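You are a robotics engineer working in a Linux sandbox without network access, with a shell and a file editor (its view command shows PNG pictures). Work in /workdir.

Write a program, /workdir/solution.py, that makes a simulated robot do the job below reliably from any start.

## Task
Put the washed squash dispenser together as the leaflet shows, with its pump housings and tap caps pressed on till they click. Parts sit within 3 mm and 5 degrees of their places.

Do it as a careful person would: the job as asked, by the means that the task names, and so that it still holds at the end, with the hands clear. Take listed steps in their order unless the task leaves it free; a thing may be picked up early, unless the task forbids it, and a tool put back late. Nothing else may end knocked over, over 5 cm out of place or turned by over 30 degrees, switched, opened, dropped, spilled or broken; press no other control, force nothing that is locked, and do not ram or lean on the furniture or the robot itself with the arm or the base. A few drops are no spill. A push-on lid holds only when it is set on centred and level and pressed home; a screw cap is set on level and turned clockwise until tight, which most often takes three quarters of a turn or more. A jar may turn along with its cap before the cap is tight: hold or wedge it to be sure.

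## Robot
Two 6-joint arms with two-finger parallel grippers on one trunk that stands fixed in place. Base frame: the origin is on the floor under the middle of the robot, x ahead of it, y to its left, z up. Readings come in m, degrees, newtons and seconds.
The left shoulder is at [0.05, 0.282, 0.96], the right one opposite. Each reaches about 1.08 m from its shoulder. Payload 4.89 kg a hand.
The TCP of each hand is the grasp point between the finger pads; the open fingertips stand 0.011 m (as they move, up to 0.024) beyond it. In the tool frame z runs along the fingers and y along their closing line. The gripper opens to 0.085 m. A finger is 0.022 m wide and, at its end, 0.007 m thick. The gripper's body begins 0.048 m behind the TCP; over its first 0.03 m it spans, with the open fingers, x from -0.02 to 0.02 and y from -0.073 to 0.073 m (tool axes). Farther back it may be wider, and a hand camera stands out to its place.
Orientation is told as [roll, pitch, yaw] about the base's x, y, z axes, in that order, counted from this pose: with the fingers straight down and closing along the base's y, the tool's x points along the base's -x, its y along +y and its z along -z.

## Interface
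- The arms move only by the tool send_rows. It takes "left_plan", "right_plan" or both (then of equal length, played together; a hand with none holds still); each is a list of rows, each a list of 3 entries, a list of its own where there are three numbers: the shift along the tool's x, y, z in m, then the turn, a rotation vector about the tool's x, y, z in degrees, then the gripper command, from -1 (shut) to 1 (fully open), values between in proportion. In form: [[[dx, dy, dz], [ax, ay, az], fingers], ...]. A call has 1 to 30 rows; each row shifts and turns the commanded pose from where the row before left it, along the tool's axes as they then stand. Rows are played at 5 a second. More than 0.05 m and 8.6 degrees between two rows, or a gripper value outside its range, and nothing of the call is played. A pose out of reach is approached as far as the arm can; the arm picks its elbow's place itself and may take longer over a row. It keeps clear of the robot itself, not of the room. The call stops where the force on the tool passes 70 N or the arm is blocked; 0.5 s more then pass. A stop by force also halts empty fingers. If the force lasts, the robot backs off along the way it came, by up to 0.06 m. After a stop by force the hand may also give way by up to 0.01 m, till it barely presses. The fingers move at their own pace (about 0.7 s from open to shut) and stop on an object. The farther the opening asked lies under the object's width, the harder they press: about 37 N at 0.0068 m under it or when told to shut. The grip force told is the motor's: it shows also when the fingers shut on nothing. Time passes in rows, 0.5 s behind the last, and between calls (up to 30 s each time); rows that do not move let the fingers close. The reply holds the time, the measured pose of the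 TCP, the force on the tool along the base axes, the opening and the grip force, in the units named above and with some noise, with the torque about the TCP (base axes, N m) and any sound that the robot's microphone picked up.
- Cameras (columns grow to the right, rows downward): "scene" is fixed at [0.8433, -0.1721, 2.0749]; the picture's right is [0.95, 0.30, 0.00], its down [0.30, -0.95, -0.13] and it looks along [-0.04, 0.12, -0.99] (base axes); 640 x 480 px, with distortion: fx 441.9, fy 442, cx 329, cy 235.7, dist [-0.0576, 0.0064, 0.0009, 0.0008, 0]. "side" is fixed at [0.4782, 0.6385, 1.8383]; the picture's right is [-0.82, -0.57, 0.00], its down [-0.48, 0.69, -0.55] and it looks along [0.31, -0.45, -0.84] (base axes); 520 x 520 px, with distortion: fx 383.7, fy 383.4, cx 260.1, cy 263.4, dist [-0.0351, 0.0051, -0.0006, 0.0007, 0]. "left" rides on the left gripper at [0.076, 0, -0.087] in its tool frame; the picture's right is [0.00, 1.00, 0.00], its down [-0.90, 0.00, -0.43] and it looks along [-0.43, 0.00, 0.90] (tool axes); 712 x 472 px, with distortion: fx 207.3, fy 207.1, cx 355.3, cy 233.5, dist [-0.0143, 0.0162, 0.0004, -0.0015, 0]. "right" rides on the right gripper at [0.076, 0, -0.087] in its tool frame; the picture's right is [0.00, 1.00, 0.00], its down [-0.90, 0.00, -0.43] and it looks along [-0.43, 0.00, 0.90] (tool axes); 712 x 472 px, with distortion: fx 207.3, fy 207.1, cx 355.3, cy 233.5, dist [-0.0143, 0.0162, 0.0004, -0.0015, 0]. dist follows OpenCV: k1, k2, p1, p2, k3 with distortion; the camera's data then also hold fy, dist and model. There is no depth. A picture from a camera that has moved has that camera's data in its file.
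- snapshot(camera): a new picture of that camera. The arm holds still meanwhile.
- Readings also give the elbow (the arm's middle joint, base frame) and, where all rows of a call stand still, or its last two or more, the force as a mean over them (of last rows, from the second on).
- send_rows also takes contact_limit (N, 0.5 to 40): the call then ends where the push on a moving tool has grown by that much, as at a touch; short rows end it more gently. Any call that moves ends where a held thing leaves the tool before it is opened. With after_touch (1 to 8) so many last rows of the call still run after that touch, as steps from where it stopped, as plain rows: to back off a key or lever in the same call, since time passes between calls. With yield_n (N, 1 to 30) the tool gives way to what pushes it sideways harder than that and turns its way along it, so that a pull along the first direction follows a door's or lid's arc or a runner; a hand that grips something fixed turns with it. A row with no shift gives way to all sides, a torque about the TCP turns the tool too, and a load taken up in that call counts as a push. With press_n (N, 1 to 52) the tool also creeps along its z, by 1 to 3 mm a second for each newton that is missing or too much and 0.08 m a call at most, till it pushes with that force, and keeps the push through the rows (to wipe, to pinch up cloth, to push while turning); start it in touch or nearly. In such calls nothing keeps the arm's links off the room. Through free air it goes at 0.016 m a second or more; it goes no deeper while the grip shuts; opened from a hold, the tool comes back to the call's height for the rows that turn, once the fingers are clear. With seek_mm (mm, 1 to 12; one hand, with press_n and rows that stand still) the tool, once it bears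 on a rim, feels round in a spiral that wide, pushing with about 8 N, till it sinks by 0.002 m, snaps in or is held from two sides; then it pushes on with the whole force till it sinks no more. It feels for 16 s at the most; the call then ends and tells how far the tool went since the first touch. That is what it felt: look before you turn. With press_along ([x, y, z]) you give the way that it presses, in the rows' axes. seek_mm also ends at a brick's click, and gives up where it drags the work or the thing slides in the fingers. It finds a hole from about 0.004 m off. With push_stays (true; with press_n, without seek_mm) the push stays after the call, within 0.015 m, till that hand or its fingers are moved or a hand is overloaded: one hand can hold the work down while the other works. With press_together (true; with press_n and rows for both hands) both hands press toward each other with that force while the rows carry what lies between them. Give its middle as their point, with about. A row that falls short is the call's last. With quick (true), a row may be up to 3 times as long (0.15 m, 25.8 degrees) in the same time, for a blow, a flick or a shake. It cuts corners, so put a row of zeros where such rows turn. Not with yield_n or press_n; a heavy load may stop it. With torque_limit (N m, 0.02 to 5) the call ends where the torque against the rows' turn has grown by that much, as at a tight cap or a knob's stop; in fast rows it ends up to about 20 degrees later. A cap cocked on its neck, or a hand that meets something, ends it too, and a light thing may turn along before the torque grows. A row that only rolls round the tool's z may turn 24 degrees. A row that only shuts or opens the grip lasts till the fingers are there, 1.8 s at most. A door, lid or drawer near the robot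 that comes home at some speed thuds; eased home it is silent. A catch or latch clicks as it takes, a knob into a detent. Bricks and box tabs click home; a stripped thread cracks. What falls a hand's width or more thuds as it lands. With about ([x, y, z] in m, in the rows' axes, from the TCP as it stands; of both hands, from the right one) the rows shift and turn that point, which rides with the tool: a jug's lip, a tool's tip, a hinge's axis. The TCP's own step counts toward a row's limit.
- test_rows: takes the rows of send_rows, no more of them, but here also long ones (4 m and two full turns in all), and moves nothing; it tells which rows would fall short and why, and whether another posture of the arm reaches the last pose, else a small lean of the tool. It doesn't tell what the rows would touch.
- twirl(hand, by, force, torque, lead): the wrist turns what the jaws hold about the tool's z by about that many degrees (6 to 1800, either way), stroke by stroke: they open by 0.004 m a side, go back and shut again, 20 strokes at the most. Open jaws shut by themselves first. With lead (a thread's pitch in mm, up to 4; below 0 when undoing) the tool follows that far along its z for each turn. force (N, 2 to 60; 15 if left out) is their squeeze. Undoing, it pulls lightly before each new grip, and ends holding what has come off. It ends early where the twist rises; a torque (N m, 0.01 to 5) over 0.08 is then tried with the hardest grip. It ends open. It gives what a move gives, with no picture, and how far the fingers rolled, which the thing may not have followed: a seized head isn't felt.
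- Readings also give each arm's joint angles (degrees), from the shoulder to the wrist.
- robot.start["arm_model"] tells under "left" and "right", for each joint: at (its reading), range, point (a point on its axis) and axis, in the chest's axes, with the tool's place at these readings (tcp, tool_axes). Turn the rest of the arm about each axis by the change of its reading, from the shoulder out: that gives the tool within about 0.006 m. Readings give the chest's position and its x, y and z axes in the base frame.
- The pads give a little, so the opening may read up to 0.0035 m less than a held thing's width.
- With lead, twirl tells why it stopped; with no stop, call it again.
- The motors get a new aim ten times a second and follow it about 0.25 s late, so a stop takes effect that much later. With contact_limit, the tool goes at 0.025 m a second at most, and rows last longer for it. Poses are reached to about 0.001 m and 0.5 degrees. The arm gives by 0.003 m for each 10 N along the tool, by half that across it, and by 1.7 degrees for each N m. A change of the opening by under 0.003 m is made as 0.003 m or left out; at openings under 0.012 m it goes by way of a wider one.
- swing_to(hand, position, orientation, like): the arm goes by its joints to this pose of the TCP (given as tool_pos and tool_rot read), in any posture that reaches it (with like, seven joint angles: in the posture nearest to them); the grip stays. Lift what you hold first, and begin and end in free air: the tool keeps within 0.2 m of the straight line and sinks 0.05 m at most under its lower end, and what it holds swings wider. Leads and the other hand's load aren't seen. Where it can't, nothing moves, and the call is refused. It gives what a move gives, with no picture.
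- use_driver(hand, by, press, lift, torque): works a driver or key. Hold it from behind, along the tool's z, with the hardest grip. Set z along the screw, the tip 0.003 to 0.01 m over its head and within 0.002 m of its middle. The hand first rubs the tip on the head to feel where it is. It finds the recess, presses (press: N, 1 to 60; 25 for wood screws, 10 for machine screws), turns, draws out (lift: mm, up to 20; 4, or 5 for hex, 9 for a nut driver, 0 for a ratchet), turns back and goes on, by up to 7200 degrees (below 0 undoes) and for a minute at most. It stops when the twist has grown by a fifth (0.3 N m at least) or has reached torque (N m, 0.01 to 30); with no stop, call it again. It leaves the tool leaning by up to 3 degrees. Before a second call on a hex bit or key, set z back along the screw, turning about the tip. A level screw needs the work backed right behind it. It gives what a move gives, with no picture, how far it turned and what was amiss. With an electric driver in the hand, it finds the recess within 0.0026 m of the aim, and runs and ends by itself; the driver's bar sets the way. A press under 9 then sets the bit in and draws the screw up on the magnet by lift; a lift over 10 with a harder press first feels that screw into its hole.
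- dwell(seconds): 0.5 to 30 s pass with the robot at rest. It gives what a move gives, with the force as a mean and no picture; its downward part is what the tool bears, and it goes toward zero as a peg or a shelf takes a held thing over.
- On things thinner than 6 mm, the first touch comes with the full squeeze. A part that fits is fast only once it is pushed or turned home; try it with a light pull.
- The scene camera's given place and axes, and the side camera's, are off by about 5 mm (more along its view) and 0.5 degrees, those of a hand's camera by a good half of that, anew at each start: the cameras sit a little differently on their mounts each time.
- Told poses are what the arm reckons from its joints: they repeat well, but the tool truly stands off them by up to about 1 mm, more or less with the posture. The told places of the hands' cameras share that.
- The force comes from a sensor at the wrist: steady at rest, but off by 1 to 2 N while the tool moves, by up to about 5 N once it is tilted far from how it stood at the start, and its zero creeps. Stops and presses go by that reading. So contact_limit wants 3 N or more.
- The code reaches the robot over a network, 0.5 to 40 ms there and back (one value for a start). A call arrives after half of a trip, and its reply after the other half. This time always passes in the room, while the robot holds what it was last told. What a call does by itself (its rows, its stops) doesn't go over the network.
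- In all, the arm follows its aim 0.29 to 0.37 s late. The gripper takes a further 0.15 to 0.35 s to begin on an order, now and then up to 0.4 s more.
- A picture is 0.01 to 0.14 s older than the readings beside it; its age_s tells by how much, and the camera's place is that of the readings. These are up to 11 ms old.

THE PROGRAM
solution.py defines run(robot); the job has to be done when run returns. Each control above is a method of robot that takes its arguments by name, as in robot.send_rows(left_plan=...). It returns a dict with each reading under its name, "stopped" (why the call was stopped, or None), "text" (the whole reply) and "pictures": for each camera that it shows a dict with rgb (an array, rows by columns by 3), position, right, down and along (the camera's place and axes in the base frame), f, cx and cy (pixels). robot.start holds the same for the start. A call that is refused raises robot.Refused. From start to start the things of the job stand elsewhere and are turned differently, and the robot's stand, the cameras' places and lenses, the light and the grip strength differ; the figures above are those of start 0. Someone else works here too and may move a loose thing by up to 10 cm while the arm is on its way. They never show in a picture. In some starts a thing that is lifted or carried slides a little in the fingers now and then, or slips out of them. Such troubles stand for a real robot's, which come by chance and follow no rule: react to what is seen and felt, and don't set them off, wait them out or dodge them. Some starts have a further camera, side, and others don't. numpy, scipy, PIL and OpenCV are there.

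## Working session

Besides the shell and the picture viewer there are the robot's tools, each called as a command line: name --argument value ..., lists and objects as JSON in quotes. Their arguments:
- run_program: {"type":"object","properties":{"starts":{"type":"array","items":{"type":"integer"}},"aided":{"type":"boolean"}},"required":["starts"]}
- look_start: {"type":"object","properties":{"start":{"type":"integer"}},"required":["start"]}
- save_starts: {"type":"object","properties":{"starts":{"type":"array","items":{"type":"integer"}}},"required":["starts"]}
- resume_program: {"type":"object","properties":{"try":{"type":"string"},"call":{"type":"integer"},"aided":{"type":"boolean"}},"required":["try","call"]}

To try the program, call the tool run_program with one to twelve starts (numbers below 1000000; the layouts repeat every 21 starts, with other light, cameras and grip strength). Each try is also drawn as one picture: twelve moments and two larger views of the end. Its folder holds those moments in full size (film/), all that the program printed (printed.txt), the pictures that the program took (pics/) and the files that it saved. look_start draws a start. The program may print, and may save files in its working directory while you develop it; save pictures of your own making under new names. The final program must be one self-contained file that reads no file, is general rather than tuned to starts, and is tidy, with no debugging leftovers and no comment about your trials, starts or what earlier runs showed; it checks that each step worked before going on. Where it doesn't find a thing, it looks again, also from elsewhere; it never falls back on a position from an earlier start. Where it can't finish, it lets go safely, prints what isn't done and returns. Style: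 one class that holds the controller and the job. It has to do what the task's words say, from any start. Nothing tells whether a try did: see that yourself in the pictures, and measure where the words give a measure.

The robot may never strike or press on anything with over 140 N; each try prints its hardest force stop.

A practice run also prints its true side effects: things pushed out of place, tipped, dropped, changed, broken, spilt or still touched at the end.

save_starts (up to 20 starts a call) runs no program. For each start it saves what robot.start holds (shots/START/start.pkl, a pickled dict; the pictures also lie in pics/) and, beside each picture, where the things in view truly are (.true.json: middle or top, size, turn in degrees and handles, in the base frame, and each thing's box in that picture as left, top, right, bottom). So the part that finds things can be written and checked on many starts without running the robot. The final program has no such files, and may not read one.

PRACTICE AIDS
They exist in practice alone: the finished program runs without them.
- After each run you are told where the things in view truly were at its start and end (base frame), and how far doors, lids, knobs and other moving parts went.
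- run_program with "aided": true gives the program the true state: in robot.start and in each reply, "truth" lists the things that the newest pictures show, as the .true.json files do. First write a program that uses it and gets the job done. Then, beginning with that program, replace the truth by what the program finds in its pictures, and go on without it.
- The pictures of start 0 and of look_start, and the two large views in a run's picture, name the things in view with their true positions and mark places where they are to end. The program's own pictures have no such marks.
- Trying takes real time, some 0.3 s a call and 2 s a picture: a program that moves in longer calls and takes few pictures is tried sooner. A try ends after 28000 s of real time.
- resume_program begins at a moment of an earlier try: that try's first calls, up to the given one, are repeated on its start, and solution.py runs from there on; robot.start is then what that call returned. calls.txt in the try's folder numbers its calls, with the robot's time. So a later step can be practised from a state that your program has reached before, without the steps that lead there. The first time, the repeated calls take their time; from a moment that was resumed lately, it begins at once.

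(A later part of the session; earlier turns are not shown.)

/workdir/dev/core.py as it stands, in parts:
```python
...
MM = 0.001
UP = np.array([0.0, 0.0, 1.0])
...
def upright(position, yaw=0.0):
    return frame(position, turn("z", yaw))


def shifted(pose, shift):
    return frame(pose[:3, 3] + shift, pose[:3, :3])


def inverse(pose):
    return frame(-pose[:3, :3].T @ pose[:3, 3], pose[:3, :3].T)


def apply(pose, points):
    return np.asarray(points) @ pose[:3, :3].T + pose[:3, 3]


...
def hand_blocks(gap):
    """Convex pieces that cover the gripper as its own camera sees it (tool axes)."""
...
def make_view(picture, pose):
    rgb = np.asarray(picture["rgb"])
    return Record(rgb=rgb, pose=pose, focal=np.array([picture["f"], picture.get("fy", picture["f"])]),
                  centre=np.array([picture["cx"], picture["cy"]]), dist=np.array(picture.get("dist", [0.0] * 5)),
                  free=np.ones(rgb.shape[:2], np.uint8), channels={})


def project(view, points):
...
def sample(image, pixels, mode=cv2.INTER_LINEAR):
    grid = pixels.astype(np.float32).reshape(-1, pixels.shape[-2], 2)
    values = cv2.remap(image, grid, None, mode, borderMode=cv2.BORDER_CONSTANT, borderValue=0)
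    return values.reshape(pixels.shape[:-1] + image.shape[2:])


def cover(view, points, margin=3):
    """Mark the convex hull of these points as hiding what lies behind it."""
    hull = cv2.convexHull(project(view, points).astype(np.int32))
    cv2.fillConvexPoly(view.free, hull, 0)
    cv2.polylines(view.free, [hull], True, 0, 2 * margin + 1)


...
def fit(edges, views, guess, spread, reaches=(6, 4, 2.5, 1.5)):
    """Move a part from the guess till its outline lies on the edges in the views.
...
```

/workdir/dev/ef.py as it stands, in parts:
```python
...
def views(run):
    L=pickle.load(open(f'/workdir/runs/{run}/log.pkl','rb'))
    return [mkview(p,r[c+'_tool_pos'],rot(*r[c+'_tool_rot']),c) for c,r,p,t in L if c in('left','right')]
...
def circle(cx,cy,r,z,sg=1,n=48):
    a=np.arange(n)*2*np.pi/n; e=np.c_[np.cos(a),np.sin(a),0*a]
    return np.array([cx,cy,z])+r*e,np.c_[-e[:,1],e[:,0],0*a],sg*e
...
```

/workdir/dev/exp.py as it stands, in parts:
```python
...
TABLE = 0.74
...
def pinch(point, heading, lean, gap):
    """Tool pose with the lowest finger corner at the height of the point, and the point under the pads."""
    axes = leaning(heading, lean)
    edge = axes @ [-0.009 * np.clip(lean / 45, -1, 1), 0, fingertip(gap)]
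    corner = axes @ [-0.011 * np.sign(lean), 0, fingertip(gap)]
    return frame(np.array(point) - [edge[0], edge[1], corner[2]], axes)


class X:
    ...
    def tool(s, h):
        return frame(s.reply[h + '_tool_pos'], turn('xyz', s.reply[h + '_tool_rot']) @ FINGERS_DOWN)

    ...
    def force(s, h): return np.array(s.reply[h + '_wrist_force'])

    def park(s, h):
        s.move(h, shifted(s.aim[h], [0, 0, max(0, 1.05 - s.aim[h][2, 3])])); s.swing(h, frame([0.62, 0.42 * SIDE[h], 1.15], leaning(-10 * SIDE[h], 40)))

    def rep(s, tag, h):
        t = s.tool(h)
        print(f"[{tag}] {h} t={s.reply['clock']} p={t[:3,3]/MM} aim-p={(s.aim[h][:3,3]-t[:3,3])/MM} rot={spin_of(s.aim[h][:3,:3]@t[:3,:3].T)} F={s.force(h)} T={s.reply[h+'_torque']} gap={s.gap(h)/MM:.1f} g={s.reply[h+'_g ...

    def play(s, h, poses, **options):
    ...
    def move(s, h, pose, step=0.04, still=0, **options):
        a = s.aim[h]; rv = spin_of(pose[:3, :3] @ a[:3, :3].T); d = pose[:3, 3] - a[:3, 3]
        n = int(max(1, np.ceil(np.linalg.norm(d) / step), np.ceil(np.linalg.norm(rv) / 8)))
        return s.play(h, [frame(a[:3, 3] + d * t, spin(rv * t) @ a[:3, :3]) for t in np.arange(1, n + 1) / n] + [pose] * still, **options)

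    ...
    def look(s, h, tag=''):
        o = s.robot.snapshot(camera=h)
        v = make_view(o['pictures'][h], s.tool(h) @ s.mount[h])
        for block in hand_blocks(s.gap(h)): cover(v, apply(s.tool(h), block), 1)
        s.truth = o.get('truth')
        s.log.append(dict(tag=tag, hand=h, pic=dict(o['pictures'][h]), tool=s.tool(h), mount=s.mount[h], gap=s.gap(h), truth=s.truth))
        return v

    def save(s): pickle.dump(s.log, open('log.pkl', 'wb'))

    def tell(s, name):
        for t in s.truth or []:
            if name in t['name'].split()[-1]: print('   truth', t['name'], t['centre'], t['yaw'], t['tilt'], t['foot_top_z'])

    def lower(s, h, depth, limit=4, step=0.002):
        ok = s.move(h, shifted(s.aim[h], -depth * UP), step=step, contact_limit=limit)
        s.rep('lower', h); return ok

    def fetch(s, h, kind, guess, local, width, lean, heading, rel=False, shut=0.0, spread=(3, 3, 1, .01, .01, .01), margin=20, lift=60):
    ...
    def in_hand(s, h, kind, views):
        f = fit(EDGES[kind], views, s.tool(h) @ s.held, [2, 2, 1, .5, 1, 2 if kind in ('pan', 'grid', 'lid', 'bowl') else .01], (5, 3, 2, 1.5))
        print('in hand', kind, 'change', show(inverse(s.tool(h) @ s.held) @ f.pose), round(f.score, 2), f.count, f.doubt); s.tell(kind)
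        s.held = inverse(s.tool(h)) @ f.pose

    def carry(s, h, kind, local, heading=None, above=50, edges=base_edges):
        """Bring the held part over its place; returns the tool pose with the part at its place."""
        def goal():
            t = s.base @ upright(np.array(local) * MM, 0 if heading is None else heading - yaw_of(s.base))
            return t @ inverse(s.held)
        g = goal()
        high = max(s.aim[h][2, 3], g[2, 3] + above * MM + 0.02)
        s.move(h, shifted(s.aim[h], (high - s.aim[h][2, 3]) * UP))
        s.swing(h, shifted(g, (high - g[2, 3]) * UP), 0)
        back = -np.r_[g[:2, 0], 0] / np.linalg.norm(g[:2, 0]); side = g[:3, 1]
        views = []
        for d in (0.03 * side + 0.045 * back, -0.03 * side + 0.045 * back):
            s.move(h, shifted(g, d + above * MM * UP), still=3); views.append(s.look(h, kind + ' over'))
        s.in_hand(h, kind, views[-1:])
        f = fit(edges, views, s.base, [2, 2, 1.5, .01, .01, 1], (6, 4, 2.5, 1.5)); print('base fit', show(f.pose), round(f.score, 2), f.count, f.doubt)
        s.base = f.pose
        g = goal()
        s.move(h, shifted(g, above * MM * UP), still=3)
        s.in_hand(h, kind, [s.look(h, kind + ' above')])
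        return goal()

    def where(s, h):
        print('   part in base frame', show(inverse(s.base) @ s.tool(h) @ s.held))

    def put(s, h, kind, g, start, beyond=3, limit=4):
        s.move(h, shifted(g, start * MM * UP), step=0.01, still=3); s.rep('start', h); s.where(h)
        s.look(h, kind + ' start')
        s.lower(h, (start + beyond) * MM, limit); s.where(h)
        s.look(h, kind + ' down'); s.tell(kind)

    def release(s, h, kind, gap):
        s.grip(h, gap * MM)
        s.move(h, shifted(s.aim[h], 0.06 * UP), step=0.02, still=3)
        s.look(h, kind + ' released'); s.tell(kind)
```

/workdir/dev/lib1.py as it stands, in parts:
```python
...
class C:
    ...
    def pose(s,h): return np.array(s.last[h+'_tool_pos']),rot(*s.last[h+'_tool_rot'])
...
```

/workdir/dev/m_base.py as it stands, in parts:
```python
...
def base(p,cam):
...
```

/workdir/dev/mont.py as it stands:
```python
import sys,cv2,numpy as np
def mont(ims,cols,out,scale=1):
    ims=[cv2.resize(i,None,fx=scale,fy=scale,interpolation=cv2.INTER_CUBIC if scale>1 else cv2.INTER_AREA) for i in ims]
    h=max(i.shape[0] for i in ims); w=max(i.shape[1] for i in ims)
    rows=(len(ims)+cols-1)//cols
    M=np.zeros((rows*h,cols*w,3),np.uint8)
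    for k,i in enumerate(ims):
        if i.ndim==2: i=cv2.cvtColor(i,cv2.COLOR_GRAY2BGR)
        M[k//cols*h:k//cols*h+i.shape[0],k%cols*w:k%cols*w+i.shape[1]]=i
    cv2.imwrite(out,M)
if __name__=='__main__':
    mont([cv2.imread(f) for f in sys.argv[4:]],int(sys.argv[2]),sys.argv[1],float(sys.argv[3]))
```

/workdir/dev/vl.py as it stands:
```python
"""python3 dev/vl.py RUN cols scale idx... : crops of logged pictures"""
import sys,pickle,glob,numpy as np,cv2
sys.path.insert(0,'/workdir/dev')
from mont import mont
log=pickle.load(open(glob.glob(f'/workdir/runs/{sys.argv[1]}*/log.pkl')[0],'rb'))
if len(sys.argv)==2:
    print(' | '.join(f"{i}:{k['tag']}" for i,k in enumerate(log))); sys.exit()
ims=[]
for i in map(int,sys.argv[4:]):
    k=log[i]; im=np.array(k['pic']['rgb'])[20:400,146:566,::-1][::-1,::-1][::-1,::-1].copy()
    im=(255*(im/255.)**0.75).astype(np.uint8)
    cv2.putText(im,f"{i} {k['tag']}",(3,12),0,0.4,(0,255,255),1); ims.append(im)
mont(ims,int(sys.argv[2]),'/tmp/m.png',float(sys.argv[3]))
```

```bash
cd /workdir; cat > dev/pr.sh <<'E'
#!/bin/bash
grep -v "^mount\|^ \[" /workdir/runs/$1_*/printed.txt | sed 's/ T=\[[^]]*\]//; s/ rot=\[[^]]*\]//; s/  */ /g' | cut -c1-170
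E
chmod +x dev/pr.sh; dev/pr.sh 008 | head -78 | grep -v "0.74, 0.447";python3 dev/vl.py 008; python3 dev/vl.py 008 4 1.1 3 7 8 9 10 21 25 26 29 31 32 36
```

```text
==== fetch pan
table fit [698.44 2.03 738.51] rpy [0. 0. 1.07] 0.91 164 [0.09 0.19 0.19 0.01 0.01 0.09]
 truth drip pan [0.697, 0.001, 0.751] -89.0 0 [0.74, 0.762]
[lower] left t=12.9 p=[686.8 105.4 771.8] aim-p=[ 0.18 -0.07 0.44] F=[-2.9 3. -1. ] gap=26.7 g=0.1
[grip] left t=14.4 p=[686.8 105.4 771.8] aim-p=[ 0.18 -0.07 0.44] F=[-3.2 3.1 -1. ] gap=2.8 g=31.8
[lifted] left t=16.5 p=[686.5 105.8 832.2] aim-p=[ 0.48 -0.47 0.04] F=[-2.8 3.2 -2.4] gap=3.1 g=32.6
in hand pan change [ 0.34 0.24 -0.88] rpy [ 0.36 0.1 -0.01] 1.0 60 [0.28 0.41 0.36 0.35 0.99 0.11]
 truth drip pan [0.697, 0.002, 0.81] -89.0 0 [0.799, 0.822]
in hand pan change [-0.71 -0.24 -1.58] rpy [-0.11 0.07 0.88] 0.41 24 [0.28 0.41 0.61 0.36 0.94 0.19]
 truth drip pan [0.775, 0.03, 0.792] -90.0 0 [0.781, 0.803]
base fit [950.69 0.98 739.68] rpy [-0. -0. -0.] 0.27 23 [1.08 1.08 0.25 0.01 0.01 0.46]
in hand pan change [-1.72 -1.32 1.22] rpy [ 0.14 -0.17 -0.88] 0.79 45 [0.29 1.22 0.51 0.46 0.99 0.17]
 truth drip pan [0.821, 0.001, 0.794] -91.0 0 [0.782, 0.805]
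[start] left t=25.4 p=[813.1 106. 794.6] aim-p=[0.94 0.13 0.89] F=[-3.2 3. -1.7] gap=3.1 g=32.2
 part in base frame [-130.47 -0.16 21.08] rpy [ 0.01 0.1 -0.26]
 TEXT ['stopped in row 6 (left hand): touch']
[lower] left t=27.0 p=[813.6 106.1 790.9] aim-p=[0. 0. 0.] F=[-2.6 2.6 -0.5] gap=2.8 g=32.1
 part in base frame [-129.72 -0.05 17.39] rpy [ 0.01 0. -0.16]
 truth drip pan [0.822, 0.001, 0.77] -90.0 0 [0.759, 0.781]
[grip] left t=28.3 p=[813.6 106.1 790.9] aim-p=[0. 0. 0.] F=[-3.2 3. -1.6] gap=24.8 g=0.1
 truth drip pan [0.821, 0.0, 0.767] -90.0 7 [0.752, 0.781]
==== fetch grid
table fit [697.74 286.13 740.4 ] rpy [-0. -0. 2.25] 0.99 155 [0.14 0.17 0.27 0.01 0.01 0.14]
 truth drip grid [0.697, 0.286, 0.755] -88.0 0 [0.74, 0.771]
[lower] right t=56.0 p=[685.9 286.2 785.4] aim-p=[ 0.89 -0.5 -0.9 ] F=[1.3 0.8 2. ] gap=33.2 g=0.1
[grip] right t=57.2 p=[685.9 286.2 785.4] aim-p=[ 0.89 -0.5 -0.9 ] F=[1.4 1. 2.1] gap=13.9 g=36.8
[lifted] right t=59.5 p=[686.1 285.8 845.3] aim-p=[ 0.69 -0.1 -0.8 ] F=[1.4 0.7 0.3] gap=13.9 g=37.1
in hand grid change [-0.65 0.41 0.54] rpy [-0.02 -0.17 -0.01] 0.96 64 [0.19 0.44 0.2 0.45 0.68 0.18]
 truth drip grid [0.697, 0.286, 0.816] -88.0 0 [0.8, 0.831]
in hand grid change [0.17 0.07 0.05] rpy [-0.05 -0.15 0.04] 0.9 60 [0.19 0.44 0.2 0.46 0.68 0.19]
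 truth drip grid [0.776, 0.031, 0.807] -90.0 0 [0.791, 0.823]
base fit [950.42 -0.18 740.38] rpy [-0. -0. 0.] 0.7 78 [0.33 0.2 0.07 0.01 0.01 0.13]
in hand grid change [-0.04 0.05 -0.12] rpy [-0.02 0.01 -0.01] 0.85 57 [0.2 0.45 0.2 0.46 0.69 0.2 ]
 truth drip grid [0.821, 0.0, 0.808] -90.0 0 [0.792, 0.824]
[start] right t=69.5 p=[809.9 0.3 826.1] aim-p=[ 0.46 -0.56 -1.12] F=[1.3 0.1 0.4] gap=13.9 g=36.9
 part in base frame [-129.38 0.4 41.14] rpy [-0.23 -0.11 0.13]
 TEXT ['stopped in row 3 (right hand): touch']
[lower] right t=70.6 p=[810. 0.4 825.6] aim-p=[0. 0. 0.] F=[1.1 0.5 2. ] gap=13.9 g=36.8
 part in base frame [-129.12 0.6 40.68] rpy [-0.09 -0.31 0.07]
 truth drip grid [0.821, 0.0, 0.796] -90.0 0 [0.781, 0.812]
[grip] right t=71.9 p=[810. 0.4 825.7] aim-p=[ 0. 0. -0.1] F=[1.4 0.7 1.5] gap=30.4 g=0.1
 truth drip grid [0.799, 0.0, 0.775] -90.0 1 [0.759, 0.791]
==== fetch seal
table fit [784.65 337.37 738.82] rpy [ 0. 0. -15.] 0.99 216 [0.12 0.11 0.36 0.01 0.01 0.01]
 truth bowl seal [0.784, 0.336, 0.745] 158.0 0 [0.74, 0.75]
[lower] left t=96.3 p=[782. 363.6 768.9] aim-p=[-0.01 0.88 -0.29] F=[-3.3 3.6 -0.8] gap=22.3 g=0.1
[grip] left t=97.8 p=[782. 363.6 768.9] aim-p=[-0.01 0.88 -0.29] F=[-3.4 4. -0.7] gap=5.6 g=34.6
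[lifted] left t=100.1 p=[781.4 363.2 828.7] aim-p=[ 0.59 1.28 -0.09] F=[-3.1 3.7 -2.2] gap=5.6 g=35.1
in hand seal change [-2.97 -0.47 -0.28] rpy [0.08 0.13 0. ] 1.0 55 [0.19 0.24 0.65 0.49 0.9 0.01]
 truth bowl seal [0.78, 0.336, 0.805] 152.0 0 [0.8, 0.81]
in hand seal change [-0.3 0.03 -0.02] rpy [0.06 0.2 0. ] 1.0 55 [0.2 0.25 0.67 0.49 0.91 0.01]
 truth bowl seal [0.934, 0.114, 0.936] 126.0 1 [0.93, 0.941]
base fit [951.32 0.86 739.28] rpy [-0. 0. 0.03] 0.95 300 [0.11 0.16 0.18 0.01 0.01 0.08]
in hand seal change [0.07 0.11 0.13] rpy [0.06 0. 0. ] 1.0 56 [0.19 0.24 0.65 0.49 0.9 0.01]
 truth bowl seal [0.95, 0.063, 0.935] 126.0 1 [0.929, 0.94]
[start] left t=112.7 p=[962.5 86.8 938.5] aim-p=[ 0.06 0.35 -0.6 ] F=[-3.8 3.2 -1.6] gap=5.6 g=34.8
 part in base frame [ 0.06 62.78 168.95] rpy [ 0.35 -0.07 -40.1 ]
 TEXT ['stopped in row 8 (left hand): touch']
[lower] left t=114.7 p=[962.4 86.8 929.8] aim-p=[0. 0. 0.] F=[-3.2 3. 0. ] gap=5.6 g=34.5
 part in base frame [ -0.04 62.78 160.25] rpy [ 0.35 -0.07 -40.1 ]
 truth bowl seal [0.95, 0.063, 0.906] 126.0 1 [0.9, 0.911]
[grip] left t=116.0 p=[962.4 86.9 929.9] aim-p=[ 0. -0.1 -0.1] F=[-3.4 3.5 -0.3] gap=13.9 g=0.1
 truth bowl seal [0.95, 0.063, 0.904] 126.0 4 [0.897, 0.911]
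==== fetch seal
table fit [740.75 448.02 738.59] rpy [ 0. 0. -10.] 0.98 232 [0.1 0.1 0.32 0.01 0.01 0.01]
 truth bowl seal [0.95, 0.063, 0.904] 126.0 4 [0.897, 0.911]
[lower] left t=128.5 p=[731.9 447.7 762.4] aim-p=[1.77 1.57 1.14] F=[-3. 3.6 -1. ] gap=78.4 g=0.0
[grip] left t=129.8 p=[731.9 447.7 762.8] aim-p=[1.77 1.57 0.74] F=[-3.2 4. 0.7] gap=50.8 g=1.1
[lifted] left t=131.9 p=[731.9 447.8 822. ] aim-p=[1.77 1.47 1.54] F=[-3.3 3.7 -2. ] gap=50.5 g=0.0
in hand seal change [0. 0. 0.] rpy [0. 0. 0.] 0.0 0 [2. 2. 1. 0.5 1. 0.01]
 truth bowl seal [0.739, 0.448, 0.745] 4.0 0 [0.74, 0.75]
0:pan high | 1:pan table | 2:pan table | 3:pan gripped | 4:pan lifted | 5:pan over | 6:pan over | 7:pan above | 8:pan start | 9:pan down | 10:pan released | 11:grid high | 12:grid table | 13:grid table | 14:grid gripped | 15:grid lifted | 16:grid over | 17:grid over | 18:grid above | 19:grid start | 20:grid down | 21:grid released | 22:seal high | 23:seal table | 24:seal table | 25:seal gripped | 26:seal lifted | 27:seal over | 28:seal over | 29:seal above | 30:seal start | 31:seal down | 32:seal released | 33:seal high | 34:seal table | 35:seal table | 36:seal gripped | 37:seal lifted | 38:seal over | 39:seal over | 40:seal above | 41:seal start | 42:seal down | 43:seal released
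```

View /tmp/m.png

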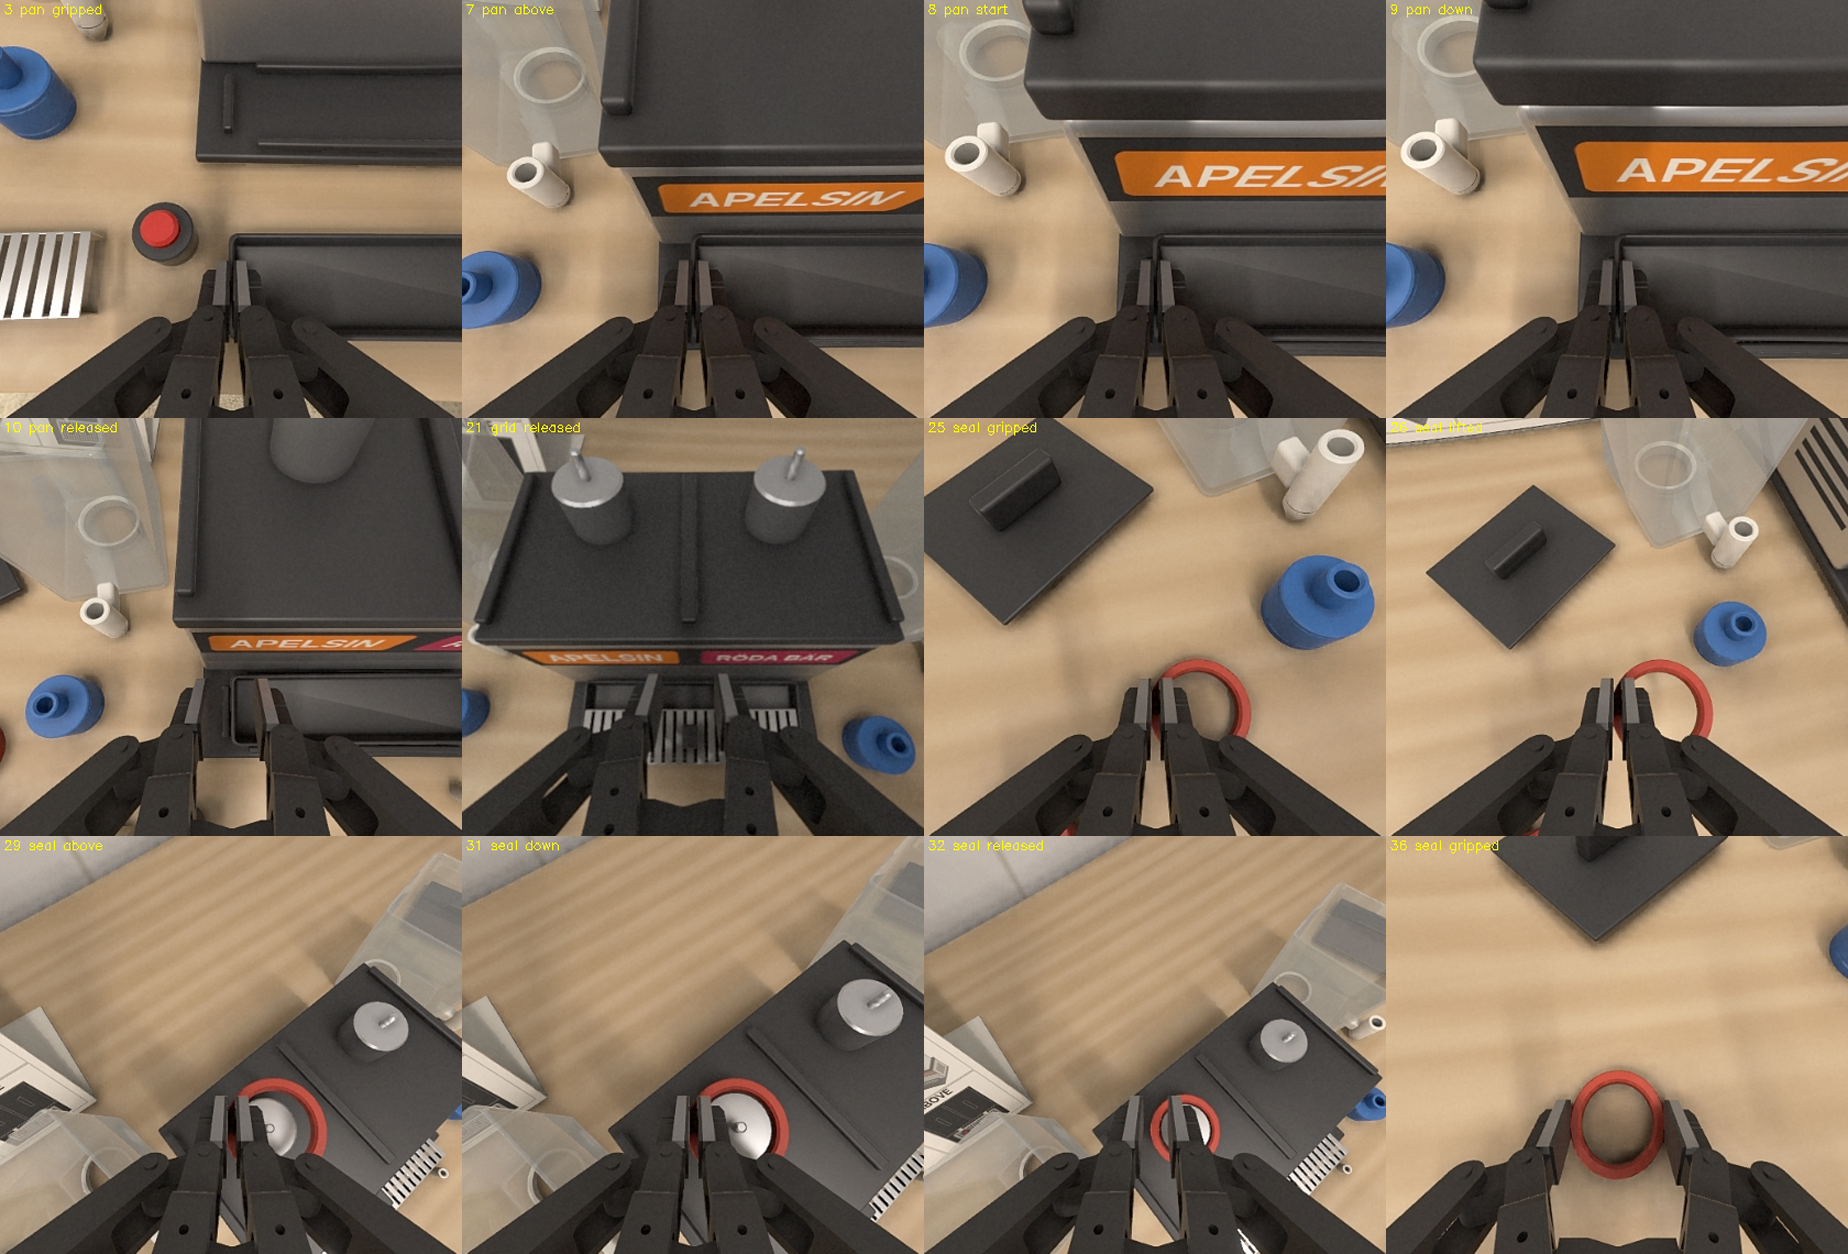

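```bash
cd /workdir; cat > dev/rect.py <<'E'
import sys,pickle,glob,numpy as np,cv2
sys.path.insert(0,'/workdir/dev')
from core import *
from mont import mont
def load(run): return pickle.load(open(glob.glob(f'/workdir/runs/{run}*/log.pkl')[0],'rb'))
def view(k,mask=True):
    v=make_view(k['pic'],k['tool']@k['mount'])
    if mask:
        for b in hand_blocks(k['gap']): cover(v,apply(k['tool'],b),1)
    return v
def rect(v,pose,z,x0,x1,y0,y1,res=0.25,gamma=0.6,grid=10,label=''):
    xs,ys=np.meshgrid(np.arange(x1,x0,-res),np.arange(y1,y0,-res),indexing='ij')
    im=sample(v.rgb,project(v,apply(pose,np.stack([xs,ys,0*xs+z],-1)*MM)),cv2.INTER_CUBIC)[...,::-1].copy()
    im=(255*(im/255.)**gamma).astype(np.uint8)
    for x in range(int(np.ceil(x0/grid)*grid),int(x1),grid):
        cv2.putText(im,str(x),(0,int((x1-x)/res)+4),0,0.35,(0,255,255),1)
        for y in range(int(np.ceil(y0/grid)*grid),int(y1),grid): cv2.circle(im,(int((y1-y)/res),int((x1-x)/res)),1,(0,255,0),-1)
    for y in range(int(np.ceil(y0/grid)*grid),int(y1),grid): cv2.putText(im,str(y),(int((y1-y)/res)-10,im.shape[0]-3),0,0.35,(0,255,255),1)
    cv2.putText(im,label,(30,12),0,0.4,(255,255,0),1)
    return im
def draw(v,edges,pose,s=3,box=None,gamma=0.7):
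    ms=[]
    pts=[project(v,apply(pose,e[0]*MM)) for e in edges(apply(inverse(pose),v.pose[:3,3])/MM) if len(e[0])]
    P=np.vstack(pts)
    x0,y0=np.maximum(P.min(0)-15,0).astype(int); x1,y1=np.minimum(P.max(0)+15,v.rgb.shape[1::-1]).astype(int)
    if box: x0,y0,x1,y1=box
    im=cv2.resize(v.rgb[y0:y1,x0:x1,::-1],None,fx=s,fy=s,interpolation=cv2.INTER_CUBIC)
    im=(255*(im/255.)**gamma).astype(np.uint8)
    fr=sample(v.free,P,cv2.INTER_NEAREST)
    for p,f in zip(P,fr): cv2.circle(im,(int((p[0]-x0+.5)*s),int((p[1]-y0+.5)*s)),1,(0,255,0) if f else (255,0,255),-1)
    return im
E
python3 - <<'E'
import sys; sys.path.insert(0,'/workdir/dev')
from rect import *
L=load('007'); B=upright([0.9512,0.0008,0.7395])
ims=[]
for i in (2,3,6,9):
    v=view(L[i]); eye=apply(inverse(B),v.pose[:3,3])/MM
    f=fit(base_edges,[v],B,[2,2,.5,.01,.01,1]); print(eye,f.pose[:3,3],f.score)
    ims.append(rect(v,B,17,-180,-80,20,140,0.25,0.5,label=str(eye.round())))
for i in (2,3,6,9):
    ims.append(rect(view(L[i]),B,10,-180,-80,20,140,0.25,0.5,label='z10'))
mont(ims,4,'/tmp/m.png')
E
```

```text
[-267.1608297    98.02716626  146.7712747 ] [0.95375979 0.00120335 0.73982228] 0.98
[-267.5608297    98.22716626  207.1712747 ] [0.95299413 0.00139843 0.7398215 ] 1.0
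[-132.95664926  104.5712322   185.0712747 ] [9.50934451e-01 5.04398242e-04 7.39499478e-01] 0.9411764705882353
[-128.68120716  104.43850386  216.6198317 ] [9.51107228e-01 6.58985678e-04 7.39478849e-01] 1.0
```

View /tmp/m.png

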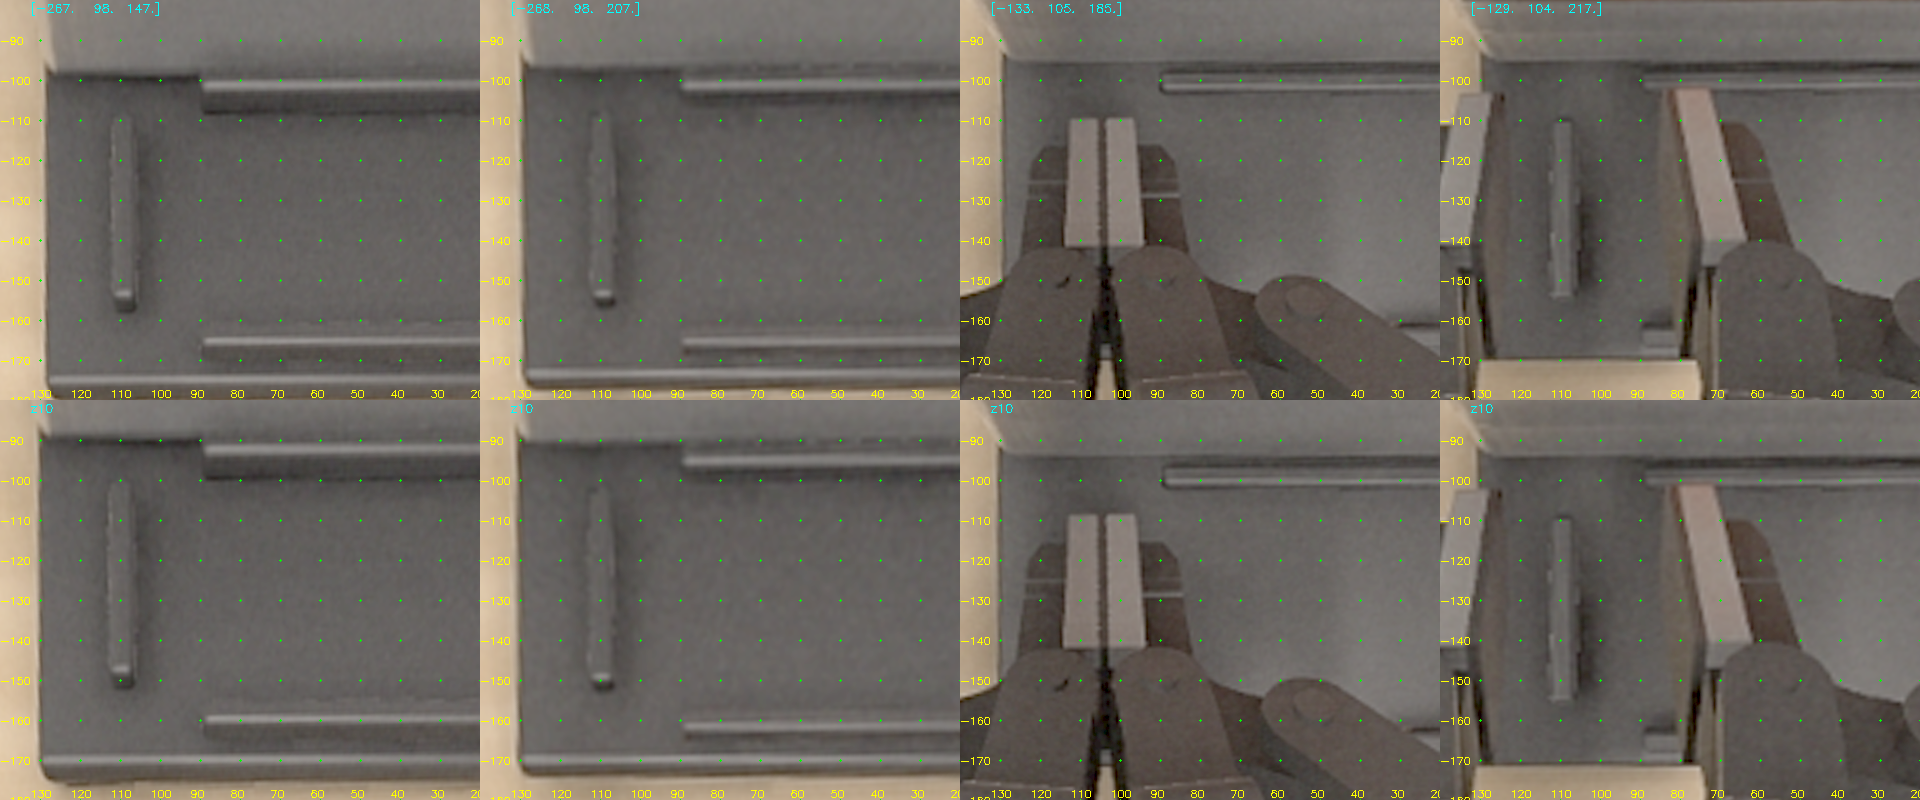

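```bash
cd /workdir
python3 - <<'E'
s=open('dev/exp.py').read()
s=s.replace("""        for t in s.truth or []:
            if name in t['name'].split()[-1]: print('   truth', t['name'], t['centre'], t['yaw'], t['tilt'], t['foot_top_z'])""",
"""        p = s.log[-1]['tool'][:2, 3]
        for t in sorted([t for t in s.truth or [] if name in t['name'].split()[-1]], key=lambda t: np.hypot(*(t['centre'][:2] - p)))[:1]:
            print('   truth', t['name'], t['centre'], t['yaw'], t['tilt'], t['foot_top_z'])""")
s=s.replace("""        s.in_hand(h, kind, views[-1:])
""","")
s=s.replace("""        s.in_hand(h, kind, [s.look(h, kind + ' above')])
""","""        v = s.look(h, kind + ' above')
        if kind != 'pan': s.in_hand(h, kind, [v])
""")
s+='''
    def press(s, h, forces):
        f0 = s.force(h)
        for f in forces:
            R = s.aim[h][:3, :3]
            want = R.T @ (-UP * (f - (s.force(h) - f0)[2]))
            s.move(h, shifted(s.aim[h], R @ (want * [0.00015, 0.00015, 0.0003])), step=0.002, still=2); s.rep(f'press {f}', h); s.where(h)

    def seek(s, h, force, mm=3):
        s.play(h, [s.aim[h]] * 3, press_n=force, seek_mm=mm, press_along=(s.aim[h][:3, :3].T @ -UP).tolist()); s.rep('seek', h); s.where(h)
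        s.aim[h] = s.tool(h)
'''
open('dev/exp.py','w').write(s)
E
cat > dev/e2.py <<'E'
def run(robot):
    x = X(robot)
    x.base = upright([0.9507, 0.0008, TABLE], 0)
    try:
        h = 'left'
        x.fetch(h, 'pan', upright([0.697, 0.001, TABLE], 1), (0, 103.5, 11), 3, 40, 0, rel=True, spread=(3, 3, 1, .01, .01, 2), margin=24)
        g = x.carry(h, 'pan', (-132, 0, 10), above=30)
        x.put(h, 'pan', g, 14)
        x.release(h, 'pan', 20)
        x.park(h); h = 'right'
        x.fetch(h, 'grid', upright([0.697, 0.286, TABLE], 2), (0, 0, 20), 13, 45, 0, rel=True, spread=(3, 3, 1, .01, .01, 2))
        g = x.carry(h, 'grid', (-132, 0, 12), above=40)
        x.put(h, 'grid', g, 28)
        x.release(h, 'grid', 30)
        x.park(h); h = 'left'
        x.fetch(h, 'seal', upright([0.784, 0.336, TABLE]), (0, 25.5, 5), 6, 40, -15, margin=16)
        g = x.carry(h, 'seal', (0, 63, 133.5), heading=-40, above=55)
        x.put(h, 'seal', g, 35, -20)
        x.release(h, 'seal', 14)
        x.fingers[h] = 0.047
        x.move(h, pinch(apply(x.base, [0, 0.063, 0.185]), -40, 40, 0.047), still=3)
        x.lower(h, 0.045, 6); print('corner z', (x.tool(h)[2, 3] - pinch([0, 0, 0], -40, 40, 0.047)[2, 3] - x.base[2, 3]) / MM)
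        x.release(h, 'seal', 47)
        x.park(h); h = 'right'
        x.fetch(h, 'bush', upright([0.749, -0.093, TABLE]), (0, 0, 4), 12, 40, 40)
        g = x.carry(h, 'bush', (0, 63, 163), heading=45, above=30)
        x.put(h, 'bush', g, 22)
        x.release(h, 'bush', 22)
        x.move(h, shifted(x.aim[h], [-0.1, 0, 0.1]))
        x.fetch(h, 'impeller', upright([0.78, -0.327, TABLE]), (0, 0, 3), 36, 40, -35)
        x.move(h, shifted(x.aim[h], [0, 0, 0.25]))
        g = x.carry(h, 'impeller', (0, 63, 163), heading=45, above=30)
        x.put(h, 'impeller', g, 22)
        x.release(h, 'impeller', 46)
        x.park(h); h = 'left'
        x.fetch(h, 'housing', upright([0.8235, 0.2517, TABLE]), (0, 0, 8), 52, 40, -25)
        g = x.carry(h, 'housing', (0, 63, 150), heading=-40, above=45)
        x.put(h, 'housing', g, 35, 10)
    finally:
        x.save()
E
cat dev/core.py dev/exp.py dev/e2.py > solution.py
```

```text
(no output)
```

run_program --starts '[0]' --aided true

```text
start 0: the program ran to its end; ended at 240 s after 178 calls; force stops 0; side effects: sd housing0 is still touched; picture: runs/009_start0/film.png
truly, at the start (base frame, m): drip pan middle [0.697, 0.001, 0.751], turned -89.0 degrees; drip grid middle [0.697, 0.286, 0.755], turned -88.0 degrees; bowl seal middle [0.74, 0.447, 0.745], turned 0.0 degrees; pump bush middle [0.749, -0.093, 0.747], turned -74.0 degrees; impeller middle [0.78, -0.327, 0.746], turned -125.0 degrees; spray tube middle [0.69, -0.357, 0.777], turned -67.0 degrees; dispenser bowl middle [0.983, 0.233, 0.808], turned -81.0 degrees; tap piston middle [0.655, -0.233, 0.762], turned -1.0 degrees; bowl lid middle [0.95, 0.413, 0.755], turned -146.0 degrees; bowl seal middle [0.784, 0.336, 0.745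], turned 158.0 degrees; pump bush middle [0.779, -0.394, 0.747], turned -89.0 degrees; impeller middle [0.79, -0.464, 0.746], turned 54.0 degrees; spray tube middle [0.71, -0.403, 0.777], turned -67.0 degrees; dispenser bowl middle [0.951, -0.269, 0.808], turned -81.0 degrees; tap piston middle [0.709, -0.463, 0.762], turned -37.0 degrees; bowl lid middle [0.986, -0.453, 0.755], turned -76.0 degrees
truly, at the end (base frame, m): drip pan middle [0.817, 0.003, 0.766], turned -90.0 degrees; drip grid middle [0.818, -0.001, 0.784], turned -90.0 degrees; bowl seal middle [0.74, 0.447, 0.745], turned 0.0 degrees; impeller middle [0.95, 0.062, 0.922], turned -42.0 degrees; spray tube middle [0.69, -0.357, 0.777], turned -67.0 degrees; dispenser bowl middle [0.983, 0.233, 0.808], turned -81.0 degrees; tap piston middle [0.655, -0.233, 0.762], turned -1.0 degrees; bowl lid middle [0.95, 0.413, 0.755], turned -146.0 degrees; bowl seal middle [0.95, 0.063, 0.899], turned 126.0 degrees; pump bush middle [0.779, -0.394, 0.747], turned -89.0 degrees; impeller middle [0.79, -0.464, 0.746], turned 54.0 degrees; spray tube middle [0.71, -0.403, 0.777], turned -67.0 degrees; dispenser bowl middle [0.951, -0.269, 0.808], turned -81.0 degrees; tap piston middle [0.709, -0.463, 0.762], turned -37.0 degrees; bowl lid middle [0.986, -0.453, 0.755], turned -76.0 degrees; pump housing middle [0.949, 0.062, 0.927], turned -94.0 degrees
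] -125.0 0 [0.799, 0.812]
base fit [949.94   0.58 740.26] rpy [-0.   -0.    0.29] 0.82 188 [0.14 0.13 0.21 0.01 0.01 0.1 ]
in hand impeller change [-0.12  0.04  0.35] rpy [ 0.   -0.04 -0.  ] 0.79 27 [0.21 0.27 0.79 0.5  1.   0.01]
   truth impeller [0.95, 0.062, 0.94] -45.0 0 [0.934, 0.946]
[start] right t=201.8 p=[944.2  58.1 956.9] aim-p=[-0.11 -0.15 -2.73] rot=[ 0.21  0.11 -0.01] F=[0.  1.5 3.5] T=[-0.09, -0.06, -0.04] gap=36.0 g=36.5
   part in base frame [  0.16  63.04 187.72] rpy [-0.23  0.07 44.72]
   TEXT ['stopped in row 4 (right hand): touch']
[lower] right t=203.2 p=[944.5  58.7 955.8] aim-p=[0. 0. 0.] rot=[0. 0. 0.] F=[-0.7  1.9  1.9] T=[-0.13, 0.0, -0.06] gap=36.0 g=37.2
   part in base frame [  0.31  63.8  186.62] rpy [ 0.16  0.07 44.94]
   truth impeller [0.95, 0.063, 0.932] -45.0 0 [0.926, 0.938]
[grip] right t=204.5 p=[944.8  57.9 955.6] aim-p=[-0.3  0.8  0.2] rot=[0. 0. 0.] F=[-0.1  1.2  0.1] T=[-0.16, -0.01, -0.05] gap=45.6 g=0.0
   truth impeller [0.95, 0.062, 0.922] -42.0 13 [0.911, 0.933]
==== fetch housing
table fit [823.98 251.84 738.56] rpy [  0.  -0. -25.] 0.85 157 [0.11 0.12 0.37 0.01 0.01 0.01]
   truth pump housing [0.823, 0.25, 0.76] -79.0 0 [0.74, 0.781]
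[lower] left t=222.3 p=[816.3 254.3 769.6] aim-p=[ 1.16  0.58 -0.1 ] rot=[-0.01 -0.21  0.06] F=[-3.6  3.  -1.5] T=[-0.33, -0.54, -0.13] gap=71.9 g=0.0
[grip] left t=224.4 p=[816.2 254.3 769.6] aim-p=[ 1.26  0.58 -0.1 ] rot=[-0.01 -0.21  0.06] F=[-3.7  2.8 -1.5] T=[-0.3, -0.55, -0.1] gap=51.5 g=36.6
[lifted] left t=226.5 p=[816.4 254.4 829.4] aim-p=[1.06 0.48 0.1 ] rot=[-0.01 -0.21  0.06] F=[-3.3  3.  -2.2] T=[-0.35, -0.54, -0.13] gap=51.5 g=36.7
in hand housing change [ 0.63 -0.89 -1.15] rpy [-0.01  0.   -0.  ] 1.0 65 [0.27 0.25 0.38 0.42 0.53 0.01]
   truth pump housing [0.823, 0.25, 0.82] -79.0 0 [0.8, 0.841]
base fit [951.27   0.64 739.38] rpy [-0.   -0.    0.05] 0.73 253 [0.12 0.17 0.2  0.01 0.01 0.09]
in hand housing change [0.26 0.05 0.95] rpy [ 0.04 -0.27 -0.  ] 0.75 49 [0.36 0.29 0.55 0.44 0.63 0.01]
[start] left t=236.9 p=[943.2  68.4 954.2] aim-p=[1.12 0.78 1.46] rot=[-0.11  0.04  0.34] F=[-3.6  3.1 -1.7] T=[-0.33, -0.47, -0.03] gap=51.5 g=36.7
   part in base frame [ -1.13  62.24 183.53] rpy [  0.11   0.04 -40.39]
   TEXT ['stopped in row 12 (left hand): touch']
[lower] left t=239.9 p=[943.6  68.3 936.4] aim-p=[0. 0. 0.] rot=[0. 0. 0.] F=[-3.2  2.9 -0.5] T=[-0.29, -0.43, -0.01] gap=51.5 g=36.9
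   part in base frame [ -0.61  62.11 165.76] rpy [  0.19  -0.16 -40.32]
```

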